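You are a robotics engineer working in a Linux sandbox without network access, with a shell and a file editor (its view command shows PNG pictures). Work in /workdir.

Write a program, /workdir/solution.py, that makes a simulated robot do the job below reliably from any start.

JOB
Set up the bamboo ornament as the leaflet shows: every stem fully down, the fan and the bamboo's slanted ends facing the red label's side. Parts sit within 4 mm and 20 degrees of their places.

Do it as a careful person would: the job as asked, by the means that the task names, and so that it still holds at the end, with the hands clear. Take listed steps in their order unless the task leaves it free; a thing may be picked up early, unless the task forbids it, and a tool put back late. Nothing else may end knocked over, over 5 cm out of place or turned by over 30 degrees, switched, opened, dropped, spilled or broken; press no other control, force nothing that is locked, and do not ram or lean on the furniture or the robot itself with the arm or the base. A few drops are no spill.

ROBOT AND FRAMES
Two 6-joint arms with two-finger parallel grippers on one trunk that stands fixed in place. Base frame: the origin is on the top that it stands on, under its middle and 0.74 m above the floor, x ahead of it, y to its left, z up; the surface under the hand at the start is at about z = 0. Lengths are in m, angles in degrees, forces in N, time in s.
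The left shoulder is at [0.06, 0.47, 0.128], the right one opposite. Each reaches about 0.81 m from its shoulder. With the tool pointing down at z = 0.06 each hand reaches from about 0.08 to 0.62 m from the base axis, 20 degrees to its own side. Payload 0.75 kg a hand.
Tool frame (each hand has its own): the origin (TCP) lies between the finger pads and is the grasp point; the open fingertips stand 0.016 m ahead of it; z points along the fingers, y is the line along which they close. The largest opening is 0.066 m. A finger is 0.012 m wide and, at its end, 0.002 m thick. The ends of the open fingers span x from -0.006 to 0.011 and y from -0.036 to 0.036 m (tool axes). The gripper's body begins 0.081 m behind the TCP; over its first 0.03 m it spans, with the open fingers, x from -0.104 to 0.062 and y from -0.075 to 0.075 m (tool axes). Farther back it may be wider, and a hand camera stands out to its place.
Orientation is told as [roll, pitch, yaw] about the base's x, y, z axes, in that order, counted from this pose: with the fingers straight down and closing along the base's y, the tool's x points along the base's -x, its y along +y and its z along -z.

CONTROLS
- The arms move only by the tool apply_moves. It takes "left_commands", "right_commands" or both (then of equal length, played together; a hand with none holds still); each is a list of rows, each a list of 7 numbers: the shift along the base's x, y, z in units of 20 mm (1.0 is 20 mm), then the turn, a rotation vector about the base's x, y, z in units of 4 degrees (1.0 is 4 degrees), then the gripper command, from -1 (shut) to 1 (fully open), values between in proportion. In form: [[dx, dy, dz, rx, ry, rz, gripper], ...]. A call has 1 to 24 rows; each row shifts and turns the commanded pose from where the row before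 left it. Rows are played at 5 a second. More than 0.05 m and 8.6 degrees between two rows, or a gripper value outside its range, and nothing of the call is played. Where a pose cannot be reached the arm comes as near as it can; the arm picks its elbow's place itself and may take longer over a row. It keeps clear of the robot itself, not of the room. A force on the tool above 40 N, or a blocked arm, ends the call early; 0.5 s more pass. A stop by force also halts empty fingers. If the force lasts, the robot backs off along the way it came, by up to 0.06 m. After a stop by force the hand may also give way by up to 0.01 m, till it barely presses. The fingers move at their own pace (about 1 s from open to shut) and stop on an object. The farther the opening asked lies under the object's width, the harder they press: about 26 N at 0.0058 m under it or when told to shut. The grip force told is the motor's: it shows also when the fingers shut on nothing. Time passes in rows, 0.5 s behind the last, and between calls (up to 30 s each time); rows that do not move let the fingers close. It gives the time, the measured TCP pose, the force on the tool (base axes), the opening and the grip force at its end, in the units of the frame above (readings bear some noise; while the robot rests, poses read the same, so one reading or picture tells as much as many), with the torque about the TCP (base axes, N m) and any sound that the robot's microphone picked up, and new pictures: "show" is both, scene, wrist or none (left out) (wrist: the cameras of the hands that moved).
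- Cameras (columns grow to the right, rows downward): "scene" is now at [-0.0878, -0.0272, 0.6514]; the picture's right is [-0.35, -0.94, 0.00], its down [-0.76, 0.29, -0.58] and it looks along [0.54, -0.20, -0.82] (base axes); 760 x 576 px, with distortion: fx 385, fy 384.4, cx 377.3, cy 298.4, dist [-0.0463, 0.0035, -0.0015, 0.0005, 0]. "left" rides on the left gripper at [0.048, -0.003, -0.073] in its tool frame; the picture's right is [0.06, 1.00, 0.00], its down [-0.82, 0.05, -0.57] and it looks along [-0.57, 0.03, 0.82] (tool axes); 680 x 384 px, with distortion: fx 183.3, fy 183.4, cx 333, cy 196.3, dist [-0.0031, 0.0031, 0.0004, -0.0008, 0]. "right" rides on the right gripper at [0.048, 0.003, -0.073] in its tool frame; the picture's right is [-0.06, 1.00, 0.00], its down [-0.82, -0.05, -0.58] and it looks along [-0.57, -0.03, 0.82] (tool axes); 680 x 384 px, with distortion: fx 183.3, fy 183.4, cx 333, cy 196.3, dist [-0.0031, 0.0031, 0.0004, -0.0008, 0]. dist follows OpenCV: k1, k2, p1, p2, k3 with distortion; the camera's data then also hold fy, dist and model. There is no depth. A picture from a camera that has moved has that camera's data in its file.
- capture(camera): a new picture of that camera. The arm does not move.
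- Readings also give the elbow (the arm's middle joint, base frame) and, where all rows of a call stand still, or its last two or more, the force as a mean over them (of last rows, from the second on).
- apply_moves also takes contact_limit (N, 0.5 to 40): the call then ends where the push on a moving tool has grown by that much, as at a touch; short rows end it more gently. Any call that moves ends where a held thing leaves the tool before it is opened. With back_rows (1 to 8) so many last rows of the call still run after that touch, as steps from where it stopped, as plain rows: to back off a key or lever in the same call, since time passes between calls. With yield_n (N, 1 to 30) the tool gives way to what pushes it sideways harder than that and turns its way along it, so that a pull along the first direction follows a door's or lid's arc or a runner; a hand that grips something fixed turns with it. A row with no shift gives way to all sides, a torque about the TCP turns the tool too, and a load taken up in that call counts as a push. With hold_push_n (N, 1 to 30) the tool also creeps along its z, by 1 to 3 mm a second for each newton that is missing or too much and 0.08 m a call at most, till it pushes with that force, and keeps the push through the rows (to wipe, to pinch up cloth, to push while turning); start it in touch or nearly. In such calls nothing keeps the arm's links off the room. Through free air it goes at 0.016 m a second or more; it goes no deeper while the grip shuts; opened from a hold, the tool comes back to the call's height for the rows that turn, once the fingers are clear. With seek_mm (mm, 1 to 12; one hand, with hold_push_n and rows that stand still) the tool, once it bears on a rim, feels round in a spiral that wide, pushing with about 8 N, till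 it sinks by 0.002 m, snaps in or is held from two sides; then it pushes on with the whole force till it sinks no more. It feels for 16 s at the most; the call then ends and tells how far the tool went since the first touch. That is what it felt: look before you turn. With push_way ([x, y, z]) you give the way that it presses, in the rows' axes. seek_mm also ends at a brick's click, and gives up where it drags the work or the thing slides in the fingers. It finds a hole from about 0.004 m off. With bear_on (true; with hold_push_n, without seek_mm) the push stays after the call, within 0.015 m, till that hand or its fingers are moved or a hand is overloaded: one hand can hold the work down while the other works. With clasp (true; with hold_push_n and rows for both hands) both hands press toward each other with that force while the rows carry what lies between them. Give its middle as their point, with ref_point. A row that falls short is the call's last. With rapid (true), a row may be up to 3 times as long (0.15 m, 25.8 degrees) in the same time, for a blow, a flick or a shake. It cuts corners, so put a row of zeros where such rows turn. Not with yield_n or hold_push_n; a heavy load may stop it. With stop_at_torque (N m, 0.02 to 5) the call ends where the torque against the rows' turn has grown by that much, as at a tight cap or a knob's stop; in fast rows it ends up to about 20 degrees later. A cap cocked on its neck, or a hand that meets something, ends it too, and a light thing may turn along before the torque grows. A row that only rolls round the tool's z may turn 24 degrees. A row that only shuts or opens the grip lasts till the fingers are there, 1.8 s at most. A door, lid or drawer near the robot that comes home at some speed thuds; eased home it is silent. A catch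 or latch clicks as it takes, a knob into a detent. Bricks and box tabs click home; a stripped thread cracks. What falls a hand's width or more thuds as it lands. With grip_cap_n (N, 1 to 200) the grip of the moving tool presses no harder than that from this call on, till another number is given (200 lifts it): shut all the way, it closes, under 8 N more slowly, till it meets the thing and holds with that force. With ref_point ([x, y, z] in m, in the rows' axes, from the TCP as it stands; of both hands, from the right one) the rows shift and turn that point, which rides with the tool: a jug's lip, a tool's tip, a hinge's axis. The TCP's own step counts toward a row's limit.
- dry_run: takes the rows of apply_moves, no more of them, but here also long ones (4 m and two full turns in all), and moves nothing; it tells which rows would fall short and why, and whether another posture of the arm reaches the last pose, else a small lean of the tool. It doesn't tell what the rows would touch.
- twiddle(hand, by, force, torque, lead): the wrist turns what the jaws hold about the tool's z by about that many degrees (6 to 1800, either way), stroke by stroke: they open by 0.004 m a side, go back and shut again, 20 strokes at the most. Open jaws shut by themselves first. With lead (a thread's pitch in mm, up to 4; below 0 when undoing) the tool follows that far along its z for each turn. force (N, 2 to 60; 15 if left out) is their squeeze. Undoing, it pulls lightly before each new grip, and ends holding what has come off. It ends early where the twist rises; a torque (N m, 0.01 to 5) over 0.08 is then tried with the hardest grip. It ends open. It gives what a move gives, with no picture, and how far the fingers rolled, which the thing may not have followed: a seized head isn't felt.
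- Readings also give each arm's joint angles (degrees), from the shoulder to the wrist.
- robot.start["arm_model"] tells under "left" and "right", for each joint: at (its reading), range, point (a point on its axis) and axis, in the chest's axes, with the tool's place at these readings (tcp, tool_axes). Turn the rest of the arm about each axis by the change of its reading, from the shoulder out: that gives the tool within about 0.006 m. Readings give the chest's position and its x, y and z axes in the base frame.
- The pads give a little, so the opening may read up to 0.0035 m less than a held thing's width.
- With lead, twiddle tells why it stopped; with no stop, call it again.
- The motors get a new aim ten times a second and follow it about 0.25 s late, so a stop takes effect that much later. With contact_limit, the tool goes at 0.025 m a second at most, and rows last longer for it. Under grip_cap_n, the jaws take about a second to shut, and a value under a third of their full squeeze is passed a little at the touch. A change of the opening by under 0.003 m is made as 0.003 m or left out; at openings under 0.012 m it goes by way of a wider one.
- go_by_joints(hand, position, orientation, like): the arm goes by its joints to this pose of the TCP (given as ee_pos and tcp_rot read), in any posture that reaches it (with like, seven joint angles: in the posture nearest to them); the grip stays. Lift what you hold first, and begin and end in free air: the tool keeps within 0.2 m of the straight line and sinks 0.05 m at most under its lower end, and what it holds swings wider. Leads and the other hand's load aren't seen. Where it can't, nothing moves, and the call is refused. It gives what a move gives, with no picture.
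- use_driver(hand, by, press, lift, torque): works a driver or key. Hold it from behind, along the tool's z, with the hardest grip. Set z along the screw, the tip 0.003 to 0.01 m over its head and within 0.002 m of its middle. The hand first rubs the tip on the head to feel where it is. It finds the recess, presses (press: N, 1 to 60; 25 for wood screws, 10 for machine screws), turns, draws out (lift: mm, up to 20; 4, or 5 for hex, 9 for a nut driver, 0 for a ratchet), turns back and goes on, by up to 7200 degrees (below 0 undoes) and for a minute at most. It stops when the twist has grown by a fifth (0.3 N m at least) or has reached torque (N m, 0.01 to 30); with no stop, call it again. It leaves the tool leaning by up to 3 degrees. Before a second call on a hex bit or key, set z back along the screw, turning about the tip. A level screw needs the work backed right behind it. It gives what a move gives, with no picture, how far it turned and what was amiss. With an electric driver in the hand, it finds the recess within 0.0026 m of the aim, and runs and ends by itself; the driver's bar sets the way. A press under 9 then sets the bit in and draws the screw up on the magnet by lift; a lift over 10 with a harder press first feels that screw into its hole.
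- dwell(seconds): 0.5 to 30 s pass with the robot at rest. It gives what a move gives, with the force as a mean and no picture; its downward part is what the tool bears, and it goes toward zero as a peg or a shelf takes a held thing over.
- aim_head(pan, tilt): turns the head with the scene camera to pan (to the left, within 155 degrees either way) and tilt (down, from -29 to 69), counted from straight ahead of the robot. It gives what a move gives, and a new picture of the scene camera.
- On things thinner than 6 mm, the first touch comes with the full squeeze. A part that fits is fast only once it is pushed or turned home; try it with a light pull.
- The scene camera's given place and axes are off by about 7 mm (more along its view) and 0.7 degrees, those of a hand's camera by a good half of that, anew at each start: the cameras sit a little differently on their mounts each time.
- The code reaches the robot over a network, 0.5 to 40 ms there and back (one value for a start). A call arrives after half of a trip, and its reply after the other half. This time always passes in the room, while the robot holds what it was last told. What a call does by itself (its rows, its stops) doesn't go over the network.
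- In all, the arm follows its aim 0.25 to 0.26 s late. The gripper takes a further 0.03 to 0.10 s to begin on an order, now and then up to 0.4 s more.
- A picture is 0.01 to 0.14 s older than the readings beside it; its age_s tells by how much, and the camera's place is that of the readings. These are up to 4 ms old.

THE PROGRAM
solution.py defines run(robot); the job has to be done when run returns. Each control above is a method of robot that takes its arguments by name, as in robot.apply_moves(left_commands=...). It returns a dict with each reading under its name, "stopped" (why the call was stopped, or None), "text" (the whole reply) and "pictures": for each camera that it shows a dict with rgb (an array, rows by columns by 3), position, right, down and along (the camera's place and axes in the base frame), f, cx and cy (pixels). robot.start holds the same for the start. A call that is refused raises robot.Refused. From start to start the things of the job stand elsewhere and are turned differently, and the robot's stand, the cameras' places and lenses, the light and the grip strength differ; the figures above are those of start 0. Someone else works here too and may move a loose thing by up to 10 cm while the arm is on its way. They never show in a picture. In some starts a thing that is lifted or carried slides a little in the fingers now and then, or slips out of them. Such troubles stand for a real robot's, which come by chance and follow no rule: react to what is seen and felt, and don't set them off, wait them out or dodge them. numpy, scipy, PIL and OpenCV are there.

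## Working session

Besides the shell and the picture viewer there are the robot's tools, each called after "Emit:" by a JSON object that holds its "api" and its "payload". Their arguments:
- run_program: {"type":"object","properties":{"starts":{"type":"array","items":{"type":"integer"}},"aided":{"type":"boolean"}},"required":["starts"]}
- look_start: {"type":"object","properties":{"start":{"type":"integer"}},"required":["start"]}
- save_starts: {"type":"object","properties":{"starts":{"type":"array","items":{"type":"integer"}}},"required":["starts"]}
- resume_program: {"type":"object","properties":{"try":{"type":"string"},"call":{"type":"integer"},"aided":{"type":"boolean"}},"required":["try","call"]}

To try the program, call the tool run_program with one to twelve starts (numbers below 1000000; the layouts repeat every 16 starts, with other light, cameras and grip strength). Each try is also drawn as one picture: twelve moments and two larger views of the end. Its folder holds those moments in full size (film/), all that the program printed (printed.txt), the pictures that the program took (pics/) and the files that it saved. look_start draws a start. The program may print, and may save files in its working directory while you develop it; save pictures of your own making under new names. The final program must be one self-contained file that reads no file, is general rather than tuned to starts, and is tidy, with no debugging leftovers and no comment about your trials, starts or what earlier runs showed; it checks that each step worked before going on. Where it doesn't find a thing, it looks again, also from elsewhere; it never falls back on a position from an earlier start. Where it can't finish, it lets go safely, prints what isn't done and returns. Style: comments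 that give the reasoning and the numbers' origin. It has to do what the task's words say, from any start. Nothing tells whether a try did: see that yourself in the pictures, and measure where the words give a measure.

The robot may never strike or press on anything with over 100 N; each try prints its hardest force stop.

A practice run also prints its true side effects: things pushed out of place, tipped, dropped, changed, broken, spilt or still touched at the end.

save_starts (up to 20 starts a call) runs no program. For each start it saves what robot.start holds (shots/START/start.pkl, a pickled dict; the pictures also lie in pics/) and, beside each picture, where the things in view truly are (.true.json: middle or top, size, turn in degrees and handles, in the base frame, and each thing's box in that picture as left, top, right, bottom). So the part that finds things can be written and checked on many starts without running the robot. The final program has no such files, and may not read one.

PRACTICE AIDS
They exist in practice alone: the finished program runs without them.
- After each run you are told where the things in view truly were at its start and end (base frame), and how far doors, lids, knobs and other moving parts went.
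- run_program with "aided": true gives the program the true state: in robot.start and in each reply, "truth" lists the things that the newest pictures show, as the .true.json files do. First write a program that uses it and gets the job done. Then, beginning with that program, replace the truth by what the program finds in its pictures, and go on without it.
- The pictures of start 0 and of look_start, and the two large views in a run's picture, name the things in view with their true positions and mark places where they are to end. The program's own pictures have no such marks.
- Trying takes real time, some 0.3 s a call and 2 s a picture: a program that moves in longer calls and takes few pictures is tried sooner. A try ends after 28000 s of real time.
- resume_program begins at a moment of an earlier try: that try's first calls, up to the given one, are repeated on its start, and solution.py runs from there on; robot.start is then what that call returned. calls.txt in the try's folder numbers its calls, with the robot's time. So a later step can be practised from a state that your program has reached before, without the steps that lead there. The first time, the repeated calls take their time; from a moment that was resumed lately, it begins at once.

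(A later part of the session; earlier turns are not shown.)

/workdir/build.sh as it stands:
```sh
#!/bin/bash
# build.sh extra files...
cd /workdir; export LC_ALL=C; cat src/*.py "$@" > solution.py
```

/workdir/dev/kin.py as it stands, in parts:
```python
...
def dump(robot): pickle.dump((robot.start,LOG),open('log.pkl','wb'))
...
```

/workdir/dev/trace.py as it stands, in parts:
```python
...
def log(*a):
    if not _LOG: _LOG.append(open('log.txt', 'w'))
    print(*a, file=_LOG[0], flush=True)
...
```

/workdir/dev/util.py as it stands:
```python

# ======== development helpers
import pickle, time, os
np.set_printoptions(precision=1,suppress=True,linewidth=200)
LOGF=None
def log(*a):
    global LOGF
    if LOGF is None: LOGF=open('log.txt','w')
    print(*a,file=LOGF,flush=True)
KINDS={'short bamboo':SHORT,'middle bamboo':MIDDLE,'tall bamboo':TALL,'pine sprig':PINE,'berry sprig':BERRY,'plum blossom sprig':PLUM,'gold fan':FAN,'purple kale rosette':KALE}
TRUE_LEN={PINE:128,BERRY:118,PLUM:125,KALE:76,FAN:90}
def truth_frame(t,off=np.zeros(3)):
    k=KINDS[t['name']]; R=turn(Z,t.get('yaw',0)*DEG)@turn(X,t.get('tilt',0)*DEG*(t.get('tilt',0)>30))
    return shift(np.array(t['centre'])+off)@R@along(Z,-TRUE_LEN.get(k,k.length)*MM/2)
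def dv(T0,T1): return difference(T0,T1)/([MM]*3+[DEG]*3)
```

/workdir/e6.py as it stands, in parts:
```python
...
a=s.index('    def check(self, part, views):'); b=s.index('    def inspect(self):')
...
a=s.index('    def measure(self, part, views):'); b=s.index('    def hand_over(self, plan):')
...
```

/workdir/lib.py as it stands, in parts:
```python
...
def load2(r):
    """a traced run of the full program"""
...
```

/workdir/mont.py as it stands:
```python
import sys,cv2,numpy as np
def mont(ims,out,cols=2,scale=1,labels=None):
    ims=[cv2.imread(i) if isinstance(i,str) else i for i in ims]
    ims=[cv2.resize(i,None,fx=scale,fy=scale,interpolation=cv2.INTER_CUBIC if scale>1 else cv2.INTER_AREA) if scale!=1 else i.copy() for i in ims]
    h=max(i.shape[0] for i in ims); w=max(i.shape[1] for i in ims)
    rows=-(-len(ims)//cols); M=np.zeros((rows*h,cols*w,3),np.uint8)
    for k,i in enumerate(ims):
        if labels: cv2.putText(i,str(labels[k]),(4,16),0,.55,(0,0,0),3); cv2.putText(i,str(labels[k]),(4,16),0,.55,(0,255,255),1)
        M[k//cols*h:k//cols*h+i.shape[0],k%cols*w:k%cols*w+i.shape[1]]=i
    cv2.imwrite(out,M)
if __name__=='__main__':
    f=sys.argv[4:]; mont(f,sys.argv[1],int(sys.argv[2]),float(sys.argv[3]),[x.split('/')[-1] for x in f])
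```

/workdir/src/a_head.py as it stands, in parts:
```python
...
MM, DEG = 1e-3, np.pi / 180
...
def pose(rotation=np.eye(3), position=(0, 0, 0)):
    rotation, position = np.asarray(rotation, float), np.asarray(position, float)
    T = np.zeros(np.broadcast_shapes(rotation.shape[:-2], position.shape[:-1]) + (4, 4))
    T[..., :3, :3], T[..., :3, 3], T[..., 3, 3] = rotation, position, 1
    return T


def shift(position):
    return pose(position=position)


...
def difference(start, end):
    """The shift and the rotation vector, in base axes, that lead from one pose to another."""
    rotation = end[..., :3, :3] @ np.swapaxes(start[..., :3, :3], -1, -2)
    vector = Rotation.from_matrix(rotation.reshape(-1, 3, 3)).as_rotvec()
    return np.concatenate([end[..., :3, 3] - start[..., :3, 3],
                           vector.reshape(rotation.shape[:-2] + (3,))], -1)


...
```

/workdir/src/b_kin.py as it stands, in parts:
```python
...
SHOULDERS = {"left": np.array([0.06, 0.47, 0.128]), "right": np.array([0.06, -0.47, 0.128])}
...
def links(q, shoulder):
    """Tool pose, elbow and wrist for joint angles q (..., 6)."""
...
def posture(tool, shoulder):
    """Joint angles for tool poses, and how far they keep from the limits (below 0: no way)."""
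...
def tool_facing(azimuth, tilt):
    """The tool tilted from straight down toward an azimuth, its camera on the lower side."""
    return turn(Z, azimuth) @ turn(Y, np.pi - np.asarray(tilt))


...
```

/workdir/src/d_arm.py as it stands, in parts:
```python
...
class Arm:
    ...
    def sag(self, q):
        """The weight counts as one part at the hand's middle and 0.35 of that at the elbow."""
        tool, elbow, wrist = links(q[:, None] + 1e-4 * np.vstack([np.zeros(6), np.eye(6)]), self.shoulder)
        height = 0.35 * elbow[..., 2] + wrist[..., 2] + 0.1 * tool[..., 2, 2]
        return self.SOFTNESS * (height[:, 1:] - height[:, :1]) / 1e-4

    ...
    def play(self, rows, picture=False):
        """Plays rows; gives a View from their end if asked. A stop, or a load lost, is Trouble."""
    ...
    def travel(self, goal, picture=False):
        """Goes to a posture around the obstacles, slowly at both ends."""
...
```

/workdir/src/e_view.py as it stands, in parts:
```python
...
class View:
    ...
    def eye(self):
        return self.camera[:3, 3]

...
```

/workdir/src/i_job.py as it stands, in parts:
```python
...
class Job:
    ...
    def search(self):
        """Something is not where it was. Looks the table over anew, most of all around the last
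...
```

```bash
cd /workdir && grep -n "" runs/013_start1/log.txt | grep -v "first_grasp\|seating" | cut -c1-215 | sed -n 1,175p
```

```text
1:[0 c0 cpu3 r70526] survey 
2:[91 c23 cpu10 r70646] take_stock 15
3:    find tall bamboo 15 0.83/533 [378.1  96.2   6.9] [-0. -0.  1.]
4:    find middle bamboo 15 0.57/506 [374.6  42.3 -23.5] [-0. -0.  1.]
5:    find pine sprig 15 1.03/250 [ 349.  -247.4   17. ] [ 0.5 -0.8 -0. ]
6:    find pine sprig 15 1.04/243 [ 212.6 -315.1   15.6] [-1.   0.3 -0. ]
7:    find short bamboo 15 0.78/471 [374.1  42.1   6.2] [ 0. -0.  1.]
8:    find plum blossom sprig 15 0.92/234 [ 239.7 -462.6   14.6] [ 0.2 -0.2  1. ]
9:    find berry sprig 15 1.22/180 [ 250.4 -390.8    6.6] [ 0.  -0.1  1. ]
10:    find gold fan 15 0.83/191 [297.8   4.6   4.9] [-0.  0.  1.]
11:    find kale rosette 15 1.21/165 [ 192.  -205.8    0.7] [-0. -0.  1.]
12:    find middle bamboo 18 0.90/590 [372.  -14.9   6.1] [-0.  0.  1.]
13:     take_stock -> 
14:       short bamboo [374.5  41.3   6.4] [-0. -0.  1.] -144 
15:       middle bamboo [372.  -14.9   6.1] [-0.  0.  1.] -25 
16:       tall bamboo [377.4  95.6   6.1] [-0. -0.  1.] -57 
17:       pine sprig [ 349.1 -247.3   16.7] [ 0.5 -0.8 -0. ] -152 
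18:       pine sprig [ 212.6 -315.1   15.6] [-1.   0.3 -0. ] -107 
19:       berry sprig [ 250.6 -391.     6.5] [ 0.  -0.1  1. ] 106 
20:       plum blossom sprig [ 239.5 -460.6   15.9] [ 0.2 -0.2  1. ] -8 
21:       gold fan [297.4   4.4   5.3] [-0.  0.  1.] 127 
22:       kale rosette [ 192.  -205.8    0.7] [-0. -0.  1.] 170 
23:       stands [((83, 64), array([339.3,  42. ])), ((64, 64), array([ 283.7, -432.9]))] leaflet (array([ 461.6, -206.7]), -93)
24:     survey -> ([0.6, 0.4, 0.26, 0.28, 0.49, 0.56, 0.38, 0.33, 0.39, 0.42, 0.4, 0.31, 0.34, 0.24, 0.35], array([ 331.5, -165.2]), np.float64(179.3833131057301), [array([-0.7, -0.4,  0.5,  2.8,  2. ,  0.5]), array
25:[136 c30 cpu32 r70715] fill ================ 0 short bamboo
27:[136 c30 cpu33 r70715] pick ('right', 'short bamboo', 'h86 t40 d0 az140', 'TRUE [-0.9  0.1  0.1] tilt 0/0 yaw -143.0/-144')
28:      fit#45 short [18] 0.97/216 [ 0.2 -0.2 -1.3  0.7  0.4  0.8] TRUE [-0.6 -0.   1.4] tilt 0/1 yaw -143.0/-143 col 0.54
29:       settle [-2.2  0.8 -3.7 -0.   0.3  1.1] 0 [-2.2  0.8 -3.7 -0.   0.3  1.1]
30:       settle [-1.2 -0.5  0.5  0.3 -0.2 -0. ] 0 [-1.2 -0.5  0.5  0.3 -0.2 -0. ]
31:       shut 26.1 27.4
32:     pick -> width 26.1 force [ 0.   1.3 -4.4]
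34:[160 c38 cpu34 r70738] insert ('right', 'turned 0')
35:      fit#46 short [19, 20] 0.77/324 [ 0.1  0.7  0.2 -0.6  0.4 -0.5] TRUE [ 1.  -0.3  0.1] tilt 1/1 yaw 179.0/179
36:     sight -> foot [-2.7 -2.  23.4] axis [0.7 0.1]
37:       settle [-0.9 -2.5 -1.1  0.6  0.5 -0.1] 0 [-0.9 -2.5 -1.1  0.6  0.5 -0.1]
38:      fit#47 short [21, 22] 0.80/324 [ 0.2 -0.2  0.1  0.2  0.2  0.3] TRUE [ 0.3  0.1 -0.1] tilt 1/0 yaw 180.0/179
39:     sight -> foot [-0.4 -0.1 13.6] axis [ 0.2 -0.2]
40:     lower (-0.1 0.8 8.5|3.0) (-0.2 -0.5 4.2|2.6) (-0.1 0.0 1.6|2.0) (-0.1 -0.4 -2.4|2.1) (0.4 0.2 -5.8|3.8) (0.4 -0.5 -10.9|2.9) (0.7 -0.2 -15.7|2.8) (0.8 -0.6 -21.5|1.9)
41:      fit#48 short [23, 24] 0.83/271 [-0.1  0.5  0.   0.2  0.5  0.4] TRUE [ 0.3 -0.9  0.4] tilt 1/1 yaw 180.0/180
42:     sight -> foot [  0.7   0.5 -21.9] axis [ 0.  -0.8]
43:      fit#49 short [25, 26] 0.87/340 [-0.5 -0.5 -0.2 -0.5  0.2  4.4] TRUE [-0.3 -0.1  0.7] tilt 0/1 yaw -176.0/-176 col 0.16
44:     verify -> short  z -0.2 yaw 5
45:[187 c58 cpu37 r70786] fill ================ 1 middle bamboo
47:[187 c58 cpu38 r70787] pick ('right', 'middle bamboo', 'h116 t20 d0 az20', 'TRUE [-0.7 -0.1  0.4] tilt 0/0 yaw -23.0/-25')
48:      fit#50 middl [27] 0.89/236 [-0.8 -1.3 -0.2 -0.2 -0.1  1.5] TRUE [0.6 0.7 0.6] tilt 0/1 yaw -23.0/-24 col 0.18
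49:       settle [ 0.3  0.5  0.2  0.5 -0.   1.6] 1 [-0.9  0.4  2.2  0.4 -0.1 -0. ]
50:       settle [-0.8  1.8 -2.7 -0.2  0.   0.1] 2 [-0.5 -0.3 -0.7  0.3  0.  -0.1]
51:       shut 26.1 26.8
52:     pick -> width 26.1 force [-5.3 -9.8 -4.2]
54:[206 c68 cpu39 r70811] insert ('right', 'turned 0')
55:      fit#51 middl [28, 29] 0.85/400 [-0.2  0.4  0.5 -0.3  0.6 -0.4] TRUE [-0.4  0.3 -0.9] tilt 0/0 yaw 180.0/179
56:     sight -> foot [23.6 -0.7 23.4] axis [-0.2 -0.3]
57:       settle [19.6  9.2 -8.9  0.4  0.2  0.4] 1 [ 0.4  0.2 -1.4 -0.1 -0.   0.2]
58:      fit#52 middl [30, 31] 0.79/400 [-0.   0.1 -0.6 -0.1 -0.3  0.7] TRUE [-0.6  0.2 -0.4] tilt 0/0 yaw 180.0/180
59:     sight -> foot [-0.8 -0.1 11.9] axis [0.3 0. ]
60:     lower (0.1 -0.6 5.5|2.7) (0.6 0.4 3.5|2.0) (-1.0 0.0 -0.8|2.6) (0.1 0.5 -2.5|2.8) (0.5 0.3 -7.6|1.9) (0.7 -0.5 -12.2|0.0) (0.7 0.0 -16.7|2.6)
61:      fit#53 middl [32, 33] 0.66/377 [ 0.2 -0.   0.1 -0.1 -0.  -0. ] TRUE [ 0.1 -0.3 -0.2] tilt 0/0 yaw -180.0/-180
62:     sight -> foot [ -0.1   0.4 -17.3] axis [0.1 0. ]
63:      fit#54 middl [34, 35] 0.77/415 [-0.4 -0.6  0.2 -0.2  0.1  4.2] TRUE [-0.1 -0.2  0.3] tilt 0/0 yaw -175.0/-176 col 0.15
64:     verify -> middl  z 0.2 yaw 5
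65:[238 c89 cpu42 r70865] fill ================ 2 tall bamboo
67:[238 c89 cpu43 r70865] pick ('right', 'tall bamboo', 'h146 t60 d-7 az160', 'TRUE [ 0.1 -1.4  0.4] tilt 0/0 yaw -59.0/-57')
68:      fit#55 tall  [36] 0.98/209 [ 0.6 -0.9 -0.7 -0.2 -0.7 -0.9] TRUE [ 0.5 -0.5  1. ] tilt 0/1 yaw -59.0/-58 col 0.42
69:       settle [-0.2 -1.4 -1.8 -0.9 -0.4 -0.6] 0 [-0.2 -1.4 -1.8 -0.9 -0.4 -0.6]
70:       settle [-0.6  0.7 -0.7  0.2 -0.4 -0. ] 0 [-0.6  0.7 -0.7  0.2 -0.4 -0. ]
71:       shut 26.1 26.7
72:     pick -> width 26.1 force [ 1.1  0.9 -5.4]
74:[259 c99 cpu43 r70890] insert ('right', 'turned 0')
75:      fit#56 tall  [37, 38] 0.96/289 [-1.6  0.6  0.4  0.4 -0.4 -0.4] TRUE [ 0.8 -0.5  0.2] tilt 1/1 yaw 178.0/179
76:     sight -> foot [ -1.7 -10.8  22.4] axis [-0.6  0.2]
77:       settle [ -0.5 -10.6   0.4   0.9  -0.6   0.5] 1 [-1.4  0.9 -1.3 -0.6 -0.   0.2]
78:      fit#57 tall  [39, 40] 0.90/301 [-0.1  0.1 -0.2  0.1  0.1 -0. ] TRUE [ 1.6 -0.7 -0.1] tilt 0/0 yaw 179.0/179
79:     sight -> foot [ 0.4 -0.4 10.6] axis [0.1 0. ]
80:     lower (0.1 -0.3 5.5|1.1) (-0.8 0.0 2.6|2.4) (0.1 0.9 -1.3|3.1) (0.4 0.5 -5.1|3.3) (0.2 0.5 -10.1|2.9) (0.3 0.5 -15.4|3.6) (0.4 -0.3 -22.1|2.8)
81:      fit#58 tall  [41, 42] 0.91/274 [ 0.  -0.1 -0.1  0.2  0.8 -0.6] TRUE [ 1.2 -0.9  0.2] tilt 1/1 yaw 179.0/179
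82:     sight -> foot [ -1.    0.4 -22.7] axis [ 0.7 -0.3]
83:      fit#59 tall  [44, 43] 0.88/297 [ 0.4  0.  -0.2 -0.3 -0.  -3. ] TRUE [ 0.6 -0.6  0.7] tilt 0/0 yaw 176.0/176 col -0.00
84:     verify -> tall   z -0.2 yaw -4
85:[291 c120 cpu47 r70951] fill ================ 3 pine sprig
88:[291 c120 cpu48 r70952] pick ('right', 'pine sprig', 'h82 t50 d-7 az230', 'TRUE [ 0.9  0.2 -0.1] tilt 90/90 yaw -106.0/-107')
89:      fit#60 pine  [45] 1.39/151 [-0.3 -0.4  0.6  0.  -0.2  0. ] TRUE [1.5 0.1 0.3] tilt 90/91 yaw -106.0/-107 col 0.66
90:       settle [ 0.1  0.8  1.9  0.5 -0.5  0.1] 0 [ 0.1  0.8  1.9  0.5 -0.5  0.1]
91:       settle [ 0.1  0.  -0.6 -0.  -0.1 -0.1] 0 [ 0.1  0.  -0.6 -0.  -0.1 -0.1]
92:       shut 28.5 27.1
93:     pick -> width 28.5 force [-0.5 -1.  -5.1]
95:[311 c128 cpu49 r70973] insert ('right', 'turned 80')
96:[311 c128 cpu55 r70980] recover ('TROUBLE', NoWay('no free way for the right arm'), [0.0285, 0.0659])
98:[318 c129 cpu55 r70988] insert ('right', 'turned 80')
99:[318 c129 cpu62 r70995] recover ('TROUBLE', NoWay('no free way for the right arm'), [0.0285, 0.0659])
101:[328 c130 cpu63 r71003] insert ('right', 'turned 80')
102:[328 c130 cpu69 r71009] recover ('TROUBLE', NoWay('no free way for the right arm'), [0.0285, 0.0659])
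104:[335 c131 cpu69 r71018] insert ('right', 'turned 80')
105:[335 c131 cpu73 r71022] recover ('TROUBLE', NoWay('no free way for the right arm'), [0.0285, 0.0659])
107:[341 c132 cpu73 r71028] insert ('right', 'turned 80')
108:[341 c132 cpu79 r71034] recover ('TROUBLE', NoWay('no free way for the right arm'), [0.0285, 0.0659])
110:[349 c133 cpu79 r71042] insert ('right', 'turned 80')
111:      fit#61 pine  [46, 47] 0.80/229 [ 0.4  0.4 -0.6 -0.4  0.3  0. ] TRUE [-0.  -0.2 -0.7] tilt 1/1 yaw -127.0/-100
112:     sight -> foot [-0.  -3.  17.7] axis [-0.5  0.7]
113:       settle [ 4.   1.7  1.9 -0.5  0.8 -0.4] 1 [ 0.  -0.2  1.1  0.2 -0.1 -0.2]
114:      fit#62 pine  [48, 49] 0.87/235 [-0.3  0.7 -0.3 -0.  -0.1  0. ] TRUE [ 0.6  0.4 -0.9] tilt 1/0 yaw -128.0/-101
115:     sight -> foot [-0.1  0.2 13.9] axis [-0.1 -0.1]
116:     lower (0.4 0.1 9.4|3.0) (0.2 -0.3 3.1|3.2) (1.0 -0.3 -0.7|3.2) (1.2 -0.0 -3.2|3.9) (1.2 -0.4 -6.8|2.9) (1.2 -0.6 -13.1|3.4) (1.1 -0.3 -18.4|2.9)
117:      fit#63 pine  [50, 51] 0.88/186 [ 0.4 -0.   0.  -0.2 -0.2  0. ] TRUE [ 0.1 -0.2 -1. ] tilt 0/1 yaw -128.0/-101
118:     sight -> foot [  0.8   0.4 -19. ] axis [-0.3 -0.6]
119:      fit#64 pine  [52, 53] 0.88/185 [-0.2  0.1 -1.   0.5 -0.7  0. ] TRUE [ 0.7 -0.5  1. ] tilt 0/1 yaw -125.0/-101 col 0.29
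120:     verify -> pine   z -1.0 yaw 80
121:[382 c154 cpu83 r71103] fill ================ 4 pine sprig
123:[382 c154 cpu84 r71103] pick ('right', 'pine sprig', 'h109 t80 d-7 az20', 'TRUE [ 0.7  1.4 -0.5] tilt 90/91 yaw 32.0/-152')
124:      fit#65 pine  [54] 1.08/116 [-0.9  2.2  0.7 -0.   0.4  0. ] TRUE [-1.7  0.8 -1.1] tilt 90/91 yaw 32.0/-153 col 0.46
125:       settle [ 1.6 -2.3  1.1 -0.3 -0.5 -0.3] 0 [ 1.6 -2.3  1.1 -0.3 -0.5 -0.3]
126:       settle [ 0.2  0.5 -1.5  0.2  0.2 -0.1] 0 [ 0.2  0.5 -1.5  0.2  0.2 -0.1]
127:       shut 28.1 27.1
128:     pick -> width 28.1 force [ 0.7  0.1 -5.2]
130:[403 c163 cpu84 r71131] insert ('right', 'turned 170')
131:      base True [-0.4  1.  -0.1]
132:      fit#66 pine  [55, 56] 0.44/135 [ 1.9  0.3  3.   1.7 -2.2  0. ] TRUE [24.6  0.4 -3.1] tilt 29/2 yaw 110.0/-13
133:      fit#67 pine  [55, 56] 0.47/135 [ 6.7 -1.1  4.9  2.9  1.1  0. ] TRUE [22.4  0.6 -5. ] tilt 29/2 yaw 110.0/-13
134:      fit#68 pine  [55, 56, 57] 0.39/209 [2.3 0.3 1.2 1.4 2.5 0. ] TRUE [28.3  1.7 -0.6] tilt 29/3 yaw 111.0/-12
135:      fit#69 pine  [55, 56, 57] 0.76/141 [ 12.4  -2.4  -1.4   0.2 -23.8   0. ] TRUE [-2.6  1.3 -1.8] tilt 29/24 yaw 111.0/-13
136:     sight -> foot [64.6 -9.6 26.2] axis [-23.   -1.9]
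137:       settle [  1.9 -15.7  20.4   2.3 -23.6  -0.5] 2 [ 2.9  1.3  1.4  0.2  0.4 -0.1]
138:      fit#70 block [58, 59] 0.25/148 [-6.1 -2.4  0.   0.   0.  -4.4] 
139:      base False [0. 0. 0.]
140:      fit#71 pine  [58, 59] 0.68/242 [-1.8  1.6 -0.8 -1.7 -3.1  0. ] TRUE [ 6.6 -9.4  0.2] tilt 10/4 yaw 113.0/-10
141:     sight -> foot [ 5.5 -2.8 11.9] axis [-3.4  1.6]
142:     lower (-0.0 -0.5 6.7|2.6) (-1.0 0.1 3.4|3.1) (0.6 1.4 -0.7|3.9) (3.0 2.4 -0.5|7.7) (5.6 2.7 -0.5|10.9) (2.4 1.7 -0.3|-3.4)
143:      fit#72 block [61, 60] 0.93/389 [-2.6  1.4  0.   0.   0.  -0.9] 
144:      base True [-6.7  9.6 -3.4]
145:[448 c184 cpu89 r71217] recover ('TROUBLE', Trouble('the base has been moved'), [0.0281, 0.0659])
147:[451 c186 cpu89 r71221] insert ('right', 'turned 170')
148:      fit#73 pine  [62, 63] 0.86/209 [-7.  -0.2 -0.7 -0.  -5.4  0. ] TRUE [0.2 1.5 0.8] tilt 5/5 yaw 111.0/-14
149:     sight -> foot [ 5.   1.2 21.5] axis [-5.4 -0.5]
150:       settle [ 5.8  0.6 -3.5 -0.4 -5.4 -0.4] 1 [-0.  -0.  -0.2 -0.2 -0.4 -0.1]
151:      fit#74 pine  [64, 65] 0.92/210 [-0.4  0.7  0.8  0.2 -0.2  0. ] TRUE [0.7 0.3 0.6] tilt 1/0 yaw 110.0/-14
152:     sight -> foot [-1.1 -0.2 10.4] axis [0.4 0.1]
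153:     lower (0.4 0.5 5.3|3.6) (-0.0 -0.1 2.5|3.3) (0.1 -1.1 -0.5|3.6) (-0.0 -1.0 -3.9|2.9) (0.4 -0.4 -8.0|3.8) (-0.3 -0.0 -13.4|3.6) (-0.4 -0.8 -18.4|3.6)
154:      fit#75 pine  [66, 67] 0.84/189 [-0.4  0.8 -0.7 -0.3 -0.1  0. ] TRUE [0.5 0.1 0.6] tilt 1/1 yaw 110.0/-14
155:     sight -> foot [ -0.6  -0.5 -19.6] axis [0.1 0.5]
156:      fit#76 pine  [69, 68] 0.75/188 [-0.1  0.2 -1.5 -0.2  0.1  0. ] TRUE [-0.  -0.3  1.5] tilt 0/0 yaw 109.0/-14 col 0.18
157:     verify -> pine   z -1.5 yaw 170
158:[488 c210 cpu92 r71285] fill ================ 5 berry sprig
160:[488 c210 cpu92 r71286] pick ('right', 'berry sprig', 'h98 t10 d0 az150', 'TRUE [ 0.3 -0.1 -0.2] tilt 6/6 yaw -120.0/106')
161:      fit#77 berry [70] 1.37/62 [-0.4 -0.8 -0.   0.1 -0.5  0. ] TRUE [-0.5 -0.2 -0.2] tilt 6/6 yaw -120.0/106 col 0.51
162:       settle [-0.2 -0.5  1.  -0.4 -0.3 -0.5] 0 [-0.2 -0.5  1.  -0.4 -0.3 -0.5]
163:       settle [ 0.3 -0.6  0.9  0.1  0.   0. ] 0 [ 0.3 -0.6  0.9  0.1  0.   0. ]
164:       shut 25.0 27.1
165:     pick -> width 25.0 force [ 0.   1.2 -4.3]
167:[507 c218 cpu93 r71312] insert ('right', 'turned 340')
168:      fit#78 berry [71, 72] 1.00/106 [ 0.9 -0.3 -3.6 -0.2 -2.1  0. ] TRUE [1.1 0.6 0.3] tilt 1/2 yaw -70.0/155
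169:     sight -> foot [-6.6 -2.4 18.7] axis [-1.2  1.8]
170:       settle [ 6.1 -6.5  2.6  0.2 -2.2  0.4] 1 [-1.7 -0.6  1.2  0.2 -0.3 -0. ]
171:      fit#79 berry [73, 74] 1.06/112 [ 0.   0.4  0.3 -0.1  0.3  0. ] TRUE [ 0.9 -0.2 -0.4] tilt 1/1 yaw -69.0/156
172:     sight -> foot [-2.1  1.7 11.4] axis [ 0.5 -0.5]
173:     lower (-1.4 0.7 6.3|2.7) (1.4 -1.2 3.9|3.5) (0.9 -1.2 2.8|-2.7) (-0.8 0.3 2.7|-2.4) (-0.7 1.1 -0.6|3.9) (-0.5 1.2 -0.7|8.3) (-0.2 1.3 -0.7|13.7) (-0.1 1.7 -0.4|-4.2)
174:      fit#80 berry [75, 76] 0.90/114 [ 0.2 -0.1 -0.9 -0.2  0.1  0. ] TRUE [ 0.2 -0.3  0.7] tilt 1/1 yaw -69.0/156
175:     sight -> foot [-0.5  2.2 -0.7] axis [ 0.5 -0.8]
176:       settle [ 0.3  1.1  3.   0.2  0.9 -0.6] 0 [ 0.3  1.1  3.   0.2  0.9 -0.6]
177:     lower (0.6 -0.9 5.3|1.2) (0.3 -0.9 0.1|0.5) (0.6 -0.6 -1.9|3.1) (0.5 -0.7 -6.0|3.4) (-0.5 -0.4 -10.7|2.8) (0.2 0.2 -16.2|2.4)
178:      fit#81 berry [77, 78] 0.87/144 [ 0.4  0.3  0.9  0.5 -0.8  0. ] TRUE [-0.7  0.7  0.1] tilt 1/0 yaw -69.0/156
179:     sight -> foot [  2.3  -1.5 -16.1] axis [-0.3 -0.2]
180:      fit#82 berry [80, 79] 1.03/145 [-0.1 -0.1 -0.7  0.1 -0.3  0. ] TRUE [-0.1  0.1  0.7] tilt 0/0 yaw -69.0/156 col 0.63
181:     verify -> berry  z -0.7 yaw -20
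182:[549 c248 cpu97 r71412] fill ================ 6 plum blossom sprig
184:[549 c248 cpu98 r71413] pick ('right', 'plum blossom sprig', 'h111 t0 d0 az80', 'TRUE [ 1.8 -1.2 -0.2] tilt 14/15 yaw -120.0/-8')
185:      fit#83 plum  [81] 1.03/49 [ 0.9 -0.3  0.3  0.1 -0.3  0. ] TRUE [ 0.7 -0.7 -0.2] tilt 14/15 yaw -120.0/-8 col 0.07
186:       settle [ 2.4  1.5  1.6  0.5 -0.3  0.2] 0 [ 2.4  1.5  1.6  0.5 -0.3  0.2]
187:       settle [-0.5 -0.2  0.1 -0.1 -0.1  0.1] 0 [-0.5 -0.2  0.1 -0.1 -0.1  0.1]
188:       shut 23.4 27.2
189:     pick -> width 23.0 force [ 0.5  0.5 -4.7]
191:[574 c257 cpu102 r71455] insert ('right', 'turned 130')
192:      fit#84 plum  [82, 83] 1.08/137 [ 1.1 -0.5  1.7 -0.6  0.6  0. ] TRUE [-0.2  0.1 -0.8] tilt 1/1 yaw -165.0/-54
193:     sight -> foot [-0.7  8.4 22.3] axis [0.4 0.5]
194:       settle [-4.1  8.3 -0.2  0.2  0.6  0.3] 1 [-1.6 -0.1 -0.  -0.   0.   0.4]
195:      fit#85 plum  [84, 85] 1.06/140 [-0.4  0.1  0.7  0.1  0.   0. ] TRUE [ 1.  -0.2 -1.6] tilt 1/0 yaw -164.0/-54
196:     sight -> foot [-0.7  0.3 12.1] axis [ 0.3 -0.1]
```

```bash
cd /workdir && cat > summ.py <<'EOF'
import sys,re,glob,numpy as np
for d in sorted(glob.glob(f'/workdir/runs/{sys.argv[1]}*')):
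    try: L=open(d+'/log.txt').read().split('\n')
    except: continue
    print('##',d.split('/')[-1],[l for l in L if l.startswith('END')][:1]); cur='';pecks=0
    for n,l in enumerate(L,1):
        o=None
        if ' fill =' in l: cur=l.split('= ')[-1][:7]; pecks=0
        if re.search(r'recover|HEARD|STOPPED|hand_over|put_down|\] search|base False|base True|LOST|Traceback|Error',l): o=l
        m=re.search(r'fit#\d+ (\w+).*? ([\d.]+)/(\d+) \[.*?\]( TRUE \[(.*?)\] tilt (\S+)/(\S+))?',l)
        if m and m[1]!='block':
            e=np.array(m[5].split(),float) if m[5] else np.zeros(3)
            if float(m[2])<.6 or np.hypot(*e[:2])>2.6 or abs(e[2])>3.2 or int(m[3])<40: o=l
        if l.strip().startswith('lower'):
            pecks+=1
            z=re.findall(r'(\S+)\|',l)
            if not z or float(z[-1])>-14: o=l
        if 'turned' in l and 'insert' in l and re.match(r'[012]',cur) and 'turned 0' not in l: o=l
        if 'take_stock' in l and '->' not in l and cur: o=l
        if 'inspect ->' in l and '[]' not in l: o=l
        if o: print(' ',n,cur,re.sub(r' +',' ',o.strip())[:190])
EOF
python summ.py 013
```

```text
## 013_start1 ['END 872.8 387 pictures 130 cpu 147.430779159 r 71987.42237854004 []']
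  96 3 pine  [311 c128 cpu55 r70980] recover ('TROUBLE', NoWay('no free way for the right arm'), [0.0285, 0.0659])
  99 3 pine  [318 c129 cpu62 r70995] recover ('TROUBLE', NoWay('no free way for the right arm'), [0.0285, 0.0659])
  102 3 pine  [328 c130 cpu69 r71009] recover ('TROUBLE', NoWay('no free way for the right arm'), [0.0285, 0.0659])
  105 3 pine  [335 c131 cpu73 r71022] recover ('TROUBLE', NoWay('no free way for the right arm'), [0.0285, 0.0659])
  108 3 pine  [341 c132 cpu79 r71034] recover ('TROUBLE', NoWay('no free way for the right arm'), [0.0285, 0.0659])
  131 4 pine  base True [-0.4 1. -0.1]
  132 4 pine  fit#66 pine [55, 56] 0.44/135 [ 1.9 0.3 3. 1.7 -2.2 0. ] TRUE [24.6 0.4 -3.1] tilt 29/2 yaw 110.0/-13
  133 4 pine  fit#67 pine [55, 56] 0.47/135 [ 6.7 -1.1 4.9 2.9 1.1 0. ] TRUE [22.4 0.6 -5. ] tilt 29/2 yaw 110.0/-13
  134 4 pine  fit#68 pine [55, 56, 57] 0.39/209 [2.3 0.3 1.2 1.4 2.5 0. ] TRUE [28.3 1.7 -0.6] tilt 29/3 yaw 111.0/-12
  135 4 pine  fit#69 pine [55, 56, 57] 0.76/141 [ 12.4 -2.4 -1.4 0.2 -23.8 0. ] TRUE [-2.6 1.3 -1.8] tilt 29/24 yaw 111.0/-13
  139 4 pine  base False [0. 0. 0.]
  140 4 pine  fit#71 pine [58, 59] 0.68/242 [-1.8 1.6 -0.8 -1.7 -3.1 0. ] TRUE [ 6.6 -9.4 0.2] tilt 10/4 yaw 113.0/-10
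  142 4 pine  lower (-0.0 -0.5 6.7|2.6) (-1.0 0.1 3.4|3.1) (0.6 1.4 -0.7|3.9) (3.0 2.4 -0.5|7.7) (5.6 2.7 -0.5|10.9) (2.4 1.7 -0.3|-3.4)
  144 4 pine  base True [-6.7 9.6 -3.4]
  145 4 pine  [448 c184 cpu89 r71217] recover ('TROUBLE', Trouble('the base has been moved'), [0.0281, 0.0659])
  173 5 berry lower (-1.4 0.7 6.3|2.7) (1.4 -1.2 3.9|3.5) (0.9 -1.2 2.8|-2.7) (-0.8 0.3 2.7|-2.4) (-0.7 1.1 -0.6|3.9) (-0.5 1.2 -0.7|8.3) (-0.2 1.3 -0.7|13.7) (-0.1 1.7 -0.4|-4.2)
  255 8 kale  inspect -> [2]
  259 2 tall  fit#109 tall [114] 0.57/154 [ 0.3 0. 1.4 -0.2 0.1 0.5] TRUE [ 1.2 -0.4 -1.2] tilt 0/1 yaw 161.0/161 col -0.45
  266 2 tall  base True [-1. 1.3 0.1]
  267 2 tall  fit#110 tall [115, 116] 0.43/168 [ 1.3 0.5 -1.5 -0.1 0.5 -0.6] TRUE [ 1.3 -0.3 -0.1] tilt 1/1 yaw 175.0/175
  268 2 tall  fit#111 tall [115, 116] 0.44/166 [ 1.3 0.6 -1.5 -0.1 0.6 0.3] TRUE [ 1.4 -0.3 -0.1] tilt 1/1 yaw 175.0/176
  269 2 tall  fit#112 tall [115, 116, 117] 0.51/264 [ 1.5 0.6 -1.1 -0.2 0.6 0.3] TRUE [ 0.5 -0.2 -1. ] tilt 1/1 yaw 175.0/176
  270 2 tall  fit#113 tall [115, 116, 117] 0.53/269 [ 1.6 0.5 -1.1 -0.2 0.7 0.8] TRUE [ 0.5 -0.3 -1. ] tilt 1/1 yaw 175.0/176
  273 2 tall  fit#114 tall [118, 119] 0.45/202 [-1.2 -0.1 -0.5 0.1 -0.2 -2.3] TRUE [ 0.4 0.1 -0.2] tilt 1/0 yaw 175.0/173
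  274 2 tall  fit#115 tall [118, 119] 0.46/201 [-1.2 -0.1 -0.5 0.1 -0.2 -4. ] TRUE [ 0.4 0.2 -0.1] tilt 1/0 yaw 175.0/172
  275 2 tall  fit#116 tall [118, 119, 120] 0.45/210 [-0.4 0.1 0.9 -0.1 -0.4 -0.7] TRUE [ 0.5 -0.9 -1.1] tilt 1/0 yaw 175.0/175
  276 2 tall  fit#117 tall [118, 119, 120] 0.46/202 [-0.5 0.2 1.3 -0.1 -0.4 3.5] TRUE [ 0.6 -0.8 -1.5] tilt 1/0 yaw 175.0/179
  277 2 tall  fit#118 tall [118, 119, 120, 121] 0.54/340 [-1. -1.1 -0.3 0.5 -0.7 0.2] TRUE [ 0.5 -0.2 -0.1] tilt 1/1 yaw 174.0/176
  278 2 tall  fit#119 tall [118, 119, 120, 121] 0.55/340 [-1.4 -1.7 -0.6 0.8 -0.9 0.6] TRUE [0.2 0. 0.2] tilt 1/1 yaw 174.0/176
  282 2 tall  fit#121 tall [122, 123] 0.59/200 [ 0.8 1.9 -0.5 -0.9 0.5 -1.3] TRUE [0.4 0.2 0.7] tilt 1/0 yaw 174.0/175
## 013_start15 ['END 636.8 306 pictures 103 cpu 81.189350717 r 71590.455108881 []']
  102 3 pine  fit#65 pine [50, 51] 0.54/111 [-0.4 -0.1 0. -0.3 -1. 0. ] TRUE [-0.6 -0. -0.5] tilt 0/0 yaw 61.0/-78
  103 3 pine  fit#66 pine [50, 51] 0.53/112 [-0.5 0.1 0.2 -0.9 -1.4 0. ] TRUE [-0.6 -0.5 -0.7] tilt 0/1 yaw 61.0/-78
## 013_start6 ['END 785.0 375 pictures 129 cpu 102.24753219 r 71790.06210589409 []']
  37 0 short [173 c38 cpu45 r70760] insert ('right', 'turned 240')
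  98 2 tall  [326 c124 cpu60 r70986] insert ('right', 'turned 150')
  113 2 tall  fit#78 tall [60] 0.57/204 [-0.8 -0.3 0.4 -0.1 0.2 0.3] TRUE [ 0.9 -1.1 0.1] tilt 0/0 yaw -128.0/-128 col -0.12
  240 8 kale  [684 c332 cpu92 r71615] hand_over
  261 8 kale  fit#115 middl [127, 125, 126, 128] 0.57/389 [-0.4 -0.4 -0.1 -0.3 0.3 1.2] TRUE [ 0.3 -0.3 0.6] tilt 0/0 yaw 88.0/89 col -0.35
## 013_start7 ['END 650.3 340 pictures 107 cpu 76.473183562 r 71602.41986322403 []']
  59 1 middl lower (0.4 0.8 5.3|2.3) (-1.0 -1.0 2.9|2.4) (-1.0 -0.9 2.5|-3.3) (-0.6 -0.8 1.9|-3.2) (0.5 2.2 -0.3|6.4) (0.9 4.3 -0.0|11.4) (1.5 6.0 -0.2|14.5) (1.6 4.1 -0.4|-0.5)
  139 5 berry base True [1.1 0.6 0. ]
  185 7 gold  lower (0.3 1.3 9.2|3.5) (-0.2 0.6 3.6|1.9) (-0.0 -0.7 1.5|6.5) (0.8 0.6 1.2|13.6) (1.2 0.8 1.2|13.2) (1.3 0.9 1.3|1.3)
  189 7 gold  lower (0.3 -0.2 7.7|2.6) (-1.7 0.4 4.7|3.5) (-1.4 0.3 3.8|-2.5) (0.3 0.2 5.0|-2.2) (1.3 0.2 1.2|5.9) (0.6 -0.4 1.4|1.7) (0.6 -0.5 1.2|11.0) (1.0 -0.2 1.1|14.7) (-0.0 -1.0 1.4|-4.1)
  219 8 kale  fit#83 short [104, 105, 106, 103] 0.59/323 [0. 0.2 0.4 0.1 0.1 1. ] TRUE [-0.2 0.3 -0.2] tilt 0/0 yaw 104.0/104 col 0.02
  226 8 kale  fit#90 gold [106, 104, 103, 105] 0.67/120 [-0. 0.2 -4.9 1.4 0.1 3.1] TRUE [-0.5 0.4 3.8] tilt 0/1 yaw 95.0/99 col 0.17
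```

```bash
cd /workdir && cat > sv.py <<'EOF'
from lib import *
D,sc,arms,V=load2(sys.argv[1]); ns=list(map(int,sys.argv[2:]))
mont([(255*(V[n].rgb[...,::-1]/255.)**.8).astype(np.uint8) for n in ns],'v/a.png',3 if len(ns)>4 else 2,1,[f'{n} {V[n].arm.side} t{V[n].t}' for n in ns])
EOF
python sv.py 013_start1 54 55 56 57 58 59
```

```text
(no output)
```

View /workdir/v/a.png

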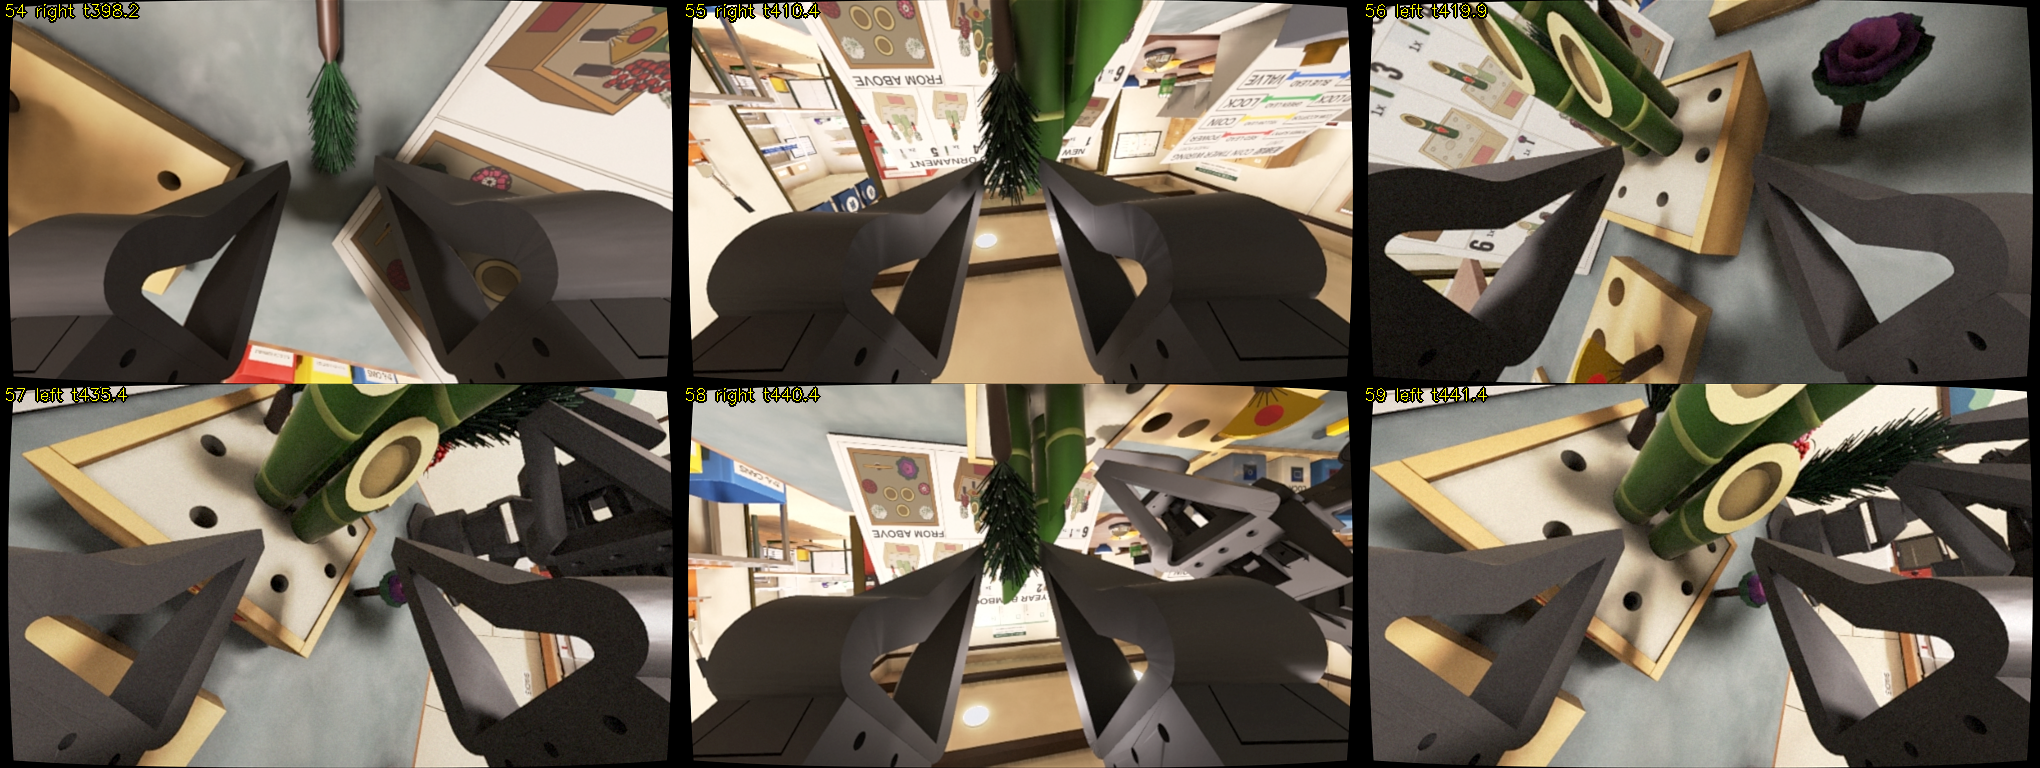

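```bash
cd /workdir && cat t36.py | head -40; cat > t48.py <<'EOF'
from lib import *
import collections
np.set_printoptions(precision=2,suppress=True,linewidth=200)
def torque(q):
    tool,elbow,wrist=links(q+1e-4*np.vstack([np.zeros(6),np.eye(6)]),np.zeros(3)); h=.35*elbow[:,2]+wrist[:,2]+.1*tool[:,2,2]; return (h[1:]-h[0])/1e-4
def small_moves(r):
    D=pickle.load(open(f'runs/{r}/views.pkl','rb')); prev={}; out=[]
    for side,rows,(j,T),force,width,t,stopped,tag,load in D['moves']:
        q=posture(T,SHOULDERS[side])[0]
        if rows and side in prev:
            rows=np.array(rows); C=prev[side][1].copy()
            for row in rows:
                C=pose(Rotation.from_rotvec(row[3:6]*4*DEG).as_matrix()@C[:3,:3],C[:3,3]+row[:3]*.02)
            dc=(posture(C,SHOULDERS[side])[0]-prev[side][0])/DEG
            if np.abs(rows[:,:6]).max()>0: out.append(dict(side=side,dc=dc,dq=(q-prev[side][0])/DEG,q=q,n=len(rows),force=force,tag=tag,t=t,tq=torque(q),load=load))
        prev[side]=(q,T)
    return out
if __name__=='__main__':
  for r in sorted(glob.glob('runs/'+sys.argv[1]+'*')):
    O=small_moves(r[5:])
    for side in ('right','left'):
        last=np.zeros(6); acc=np.zeros(6); R=collections.defaultdict(list); C=collections.defaultdict(list)
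        for o in O:
            if o['side']!=side: continue
            ok=o['n']<=2 and abs(o['force'][2])<6.5
            for j in range(6):
                if not ok: last[j]=0; continue
                acc[j]+=o['dc'][j]-o['dq'][j]
                if abs(o['dq'][j])>.1 and o['dq'][j]*o['dc'][j]>0:
                    s=np.sign(o['dq'][j])
                    if last[j]: (R if s!=last[j] else C)[j].append(acc[j]*s)
                    last[j]=s; acc[j]=0
        if sum(map(len,R.values()))>10: print(r[-7:],side,' | '.join('%d:%d %s'%(j,len(R[j]),np.percentile(np.array(R[j])/2,[15,50,85]) if R[j] else '') for j in range(6)))
EOF
python t48.py 013
```

```text
from lib import *
np.set_printoptions(precision=2)
def commands(r,upto=None):
    D=pickle.load(open(glob.glob(f'/workdir/runs/*{r}')[-1]+'/views.pkl','rb')); rob=types.SimpleNamespace(start=D['start']); sc=Scene()
    arms={s:Arm(rob,s,sc) for s in('right','left')}; cmd={s:a.reading[1].copy() for s,a in arms.items()}; out=[]
    for s in cmd: print(s,cmd[s][:3,3]/MM,D['start'][s+'_tcp_rot']); cmd[s][:3,:3]=np.diag([-1,1,-1])
    last={s:a.reading[0] for s,a in arms.items()}
    for i,(side,rows,reading,force,width,t,stopped,tag,load) in enumerate(D['moves'][:upto]):
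        T=cmd[side]; path=[T.copy()]
        for row in rows:
            T=pose(Rotation.from_rotvec(np.array(row[3:6])*4*DEG).as_matrix()@T[:3,:3],T[:3,3]+np.array(row[:3])*20*MM); path.append(T)
        cmd[side]=T
        out.append(dict(i=i,side=side,path=np.array(path),q=reading[0],dq=reading[0]-last[side],read=reading[1],force=force,t=t,tag=tag,load=load,n=len(rows),width=width)); last[side]=reading[0]
    return out
def torques(q):
    """gravity levers (m) about each joint for unit masses at the elbow, the wrist, and in the hand (and its x offset)"""
    tool,elbow,wrist=links(q,np.zeros(3)); e=1e-4; J=[]
    for j in range(6):
        t,el,w=links(q+e*np.eye(6)[j],np.zeros(3))
        J.append([(el[2]-elbow[2])/e,(w[2]-wrist[2])/e,(t[2,2]-tool[2,2])/e*.1,(t[2,0]-tool[2,0])/e*.1])
    return np.array(J)
if __name__=='__main__':
  for r,upto in [('012_start0',330),('012_start15',700)]:
    O=commands(r,upto)
    for s in ('right','left'):
        S=[o for o in O if o['side']==s and o['n']>1 and abs(o['force'][2])<9]
        P=np.array([o['path'][-1] for o in S]); Q=np.array([posture(o['read'],SHOULDERS[s])[0] for o in S]); G=np.array([torques(q) for q in Q])
        d=np.zeros((len(S),6))
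        for n,o in enumerate(S):
            qc=posture(o['path'],SHOULDERS[s])[0]; st=qc[-1]-qc[max(0,len(qc)-5)]; st2=qc[-1]-qc[max(0,len(qc)-2-2*(np.abs(qc[-1]-qc[-2]).max()<1e-9))]
            d[n]=np.sign(st)*(np.abs(st)>1.5*DEG)*(np.abs(o['dq'])>1.5*DEG)*(st*o['dq']>0)*(st*st2>0)
        def res(x,show=False):
            lead=(posture(shift(x*MM)@P,SHOULDERS[s])[0]-Q)/DEG; out=[]
            for j in range(6):
                m=d[:,j]!=0; g=G[m,j]; cols={0:[],1:[0,1,2],2:[1,2],3:[2,3],4:[2,3],5:[3]}[j]
                tq=np.abs(g@[.4,1,1,0]) if j else np.abs(G[m,1]@[.4,1,1,0])
                A=np.c_[g[:,cols],d[m,j],d[m,j]*tq]; c=np.linalg.lstsq(A,lead[m,j],rcond=None)[0]; e=lead[m,j]-A@c; out.append(e)
                if show: print('   j',j,m.sum(),'sag',c[:-2],'fric',c[-2:],'mean tq %.2f'%tq.mean(),'rms %.2f'%e.std(),'mad %.2f'%(1.5*np.median(np.abs(e))))
            return np.concatenate(out)
        x=least_squares(res,np.zeros(3),loss='soft_l1',f_scale=.2).x; print(r,s,x); res(x,True)
_start1 right 0:10 [0.16 0.2  0.27] | 1:7 [0.56 0.65 0.72] | 2:8 [0.11 0.37 0.44] | 3:6 [-0.01  0.1   0.16] | 4:6 [-0.15  0.02  0.14] | 5:10 [0.21 0.32 0.55]
start15 right 0:2 [0.34 0.37 0.41] | 1:7 [0.52 0.57 0.72] | 2:7 [0.39 0.49 0.52] | 3:2 [-0.05 -0.04 -0.04] | 4:4 [-0.02  0.06  0.14] | 5:5 [0.27 0.34 0.41]
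_start6 right 0:3 [0.26 0.27 0.29] | 1:7 [0.16 0.7  0.78] | 2:3 [0.43 0.54 0.57] | 3:6 [-0.04 -0.01  0.09] | 4:2 [-0.  0.  0.] | 5:8 [0.25 0.29 0.3 ]
_start7 right 0:6 [0.33 0.37 0.41] | 1:10 [0.4  0.53 0.62] | 2:9 [0.35 0.42 0.53] | 3:3 [0.02 0.04 0.09] | 4:7 [-0.07  0.04  0.18] | 5:10 [0.19 0.31 0.43]
```

```bash
cd /workdir && cat > dev/exp.py <<'EOF'


def run(robot):
    import pickle
    job = Job(robot); arm = job.arms[0]; rng = np.random.default_rng(1); out = []
    for P, (pos, az, tilt) in enumerate([((0.34, -0.17, 0.30), 40, 15), ((0.36, -0.17, 0.30), 60, 60)]):
        arm.travel(posture(shift(pos) @ tool_facing(az * DEG, tilt * DEG), arm.shoulder)[0])
        q0 = arm.q; c = np.zeros(6)
        for n in range(110):
            rows = (1, 3)[(n // 28) % 2]
            d = rng.choice([0.15, 0.3, 0.5, 0.8, 1.4], 6) * DEG
            if n % 3 == 0: sign = np.where(rng.random(6) < 0.5 - c / (8 * DEG), 1, -1)
            path = q0 + c + np.outer(np.linspace(0, 1, rows + 1), sign * d); c = c + sign * d
            T = links(path, arm.shoulder)[0]
            arm.play([[*map(float, s), 1.0] for s in difference(T[:-1], T[1:]) / ([20 * MM] * 3 + [4 * DEG] * 3)])
            out.append((P, rows, c / DEG, (arm.q - q0) / DEG, arm.force, (arm.sag(arm.q[None]) - arm.sag(q0[None]))[0] / DEG))
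    pickle.dump(out, open('exp.pkl', 'wb'))
EOF
./build.sh dev/exp.py
```

```text
(no output)
```

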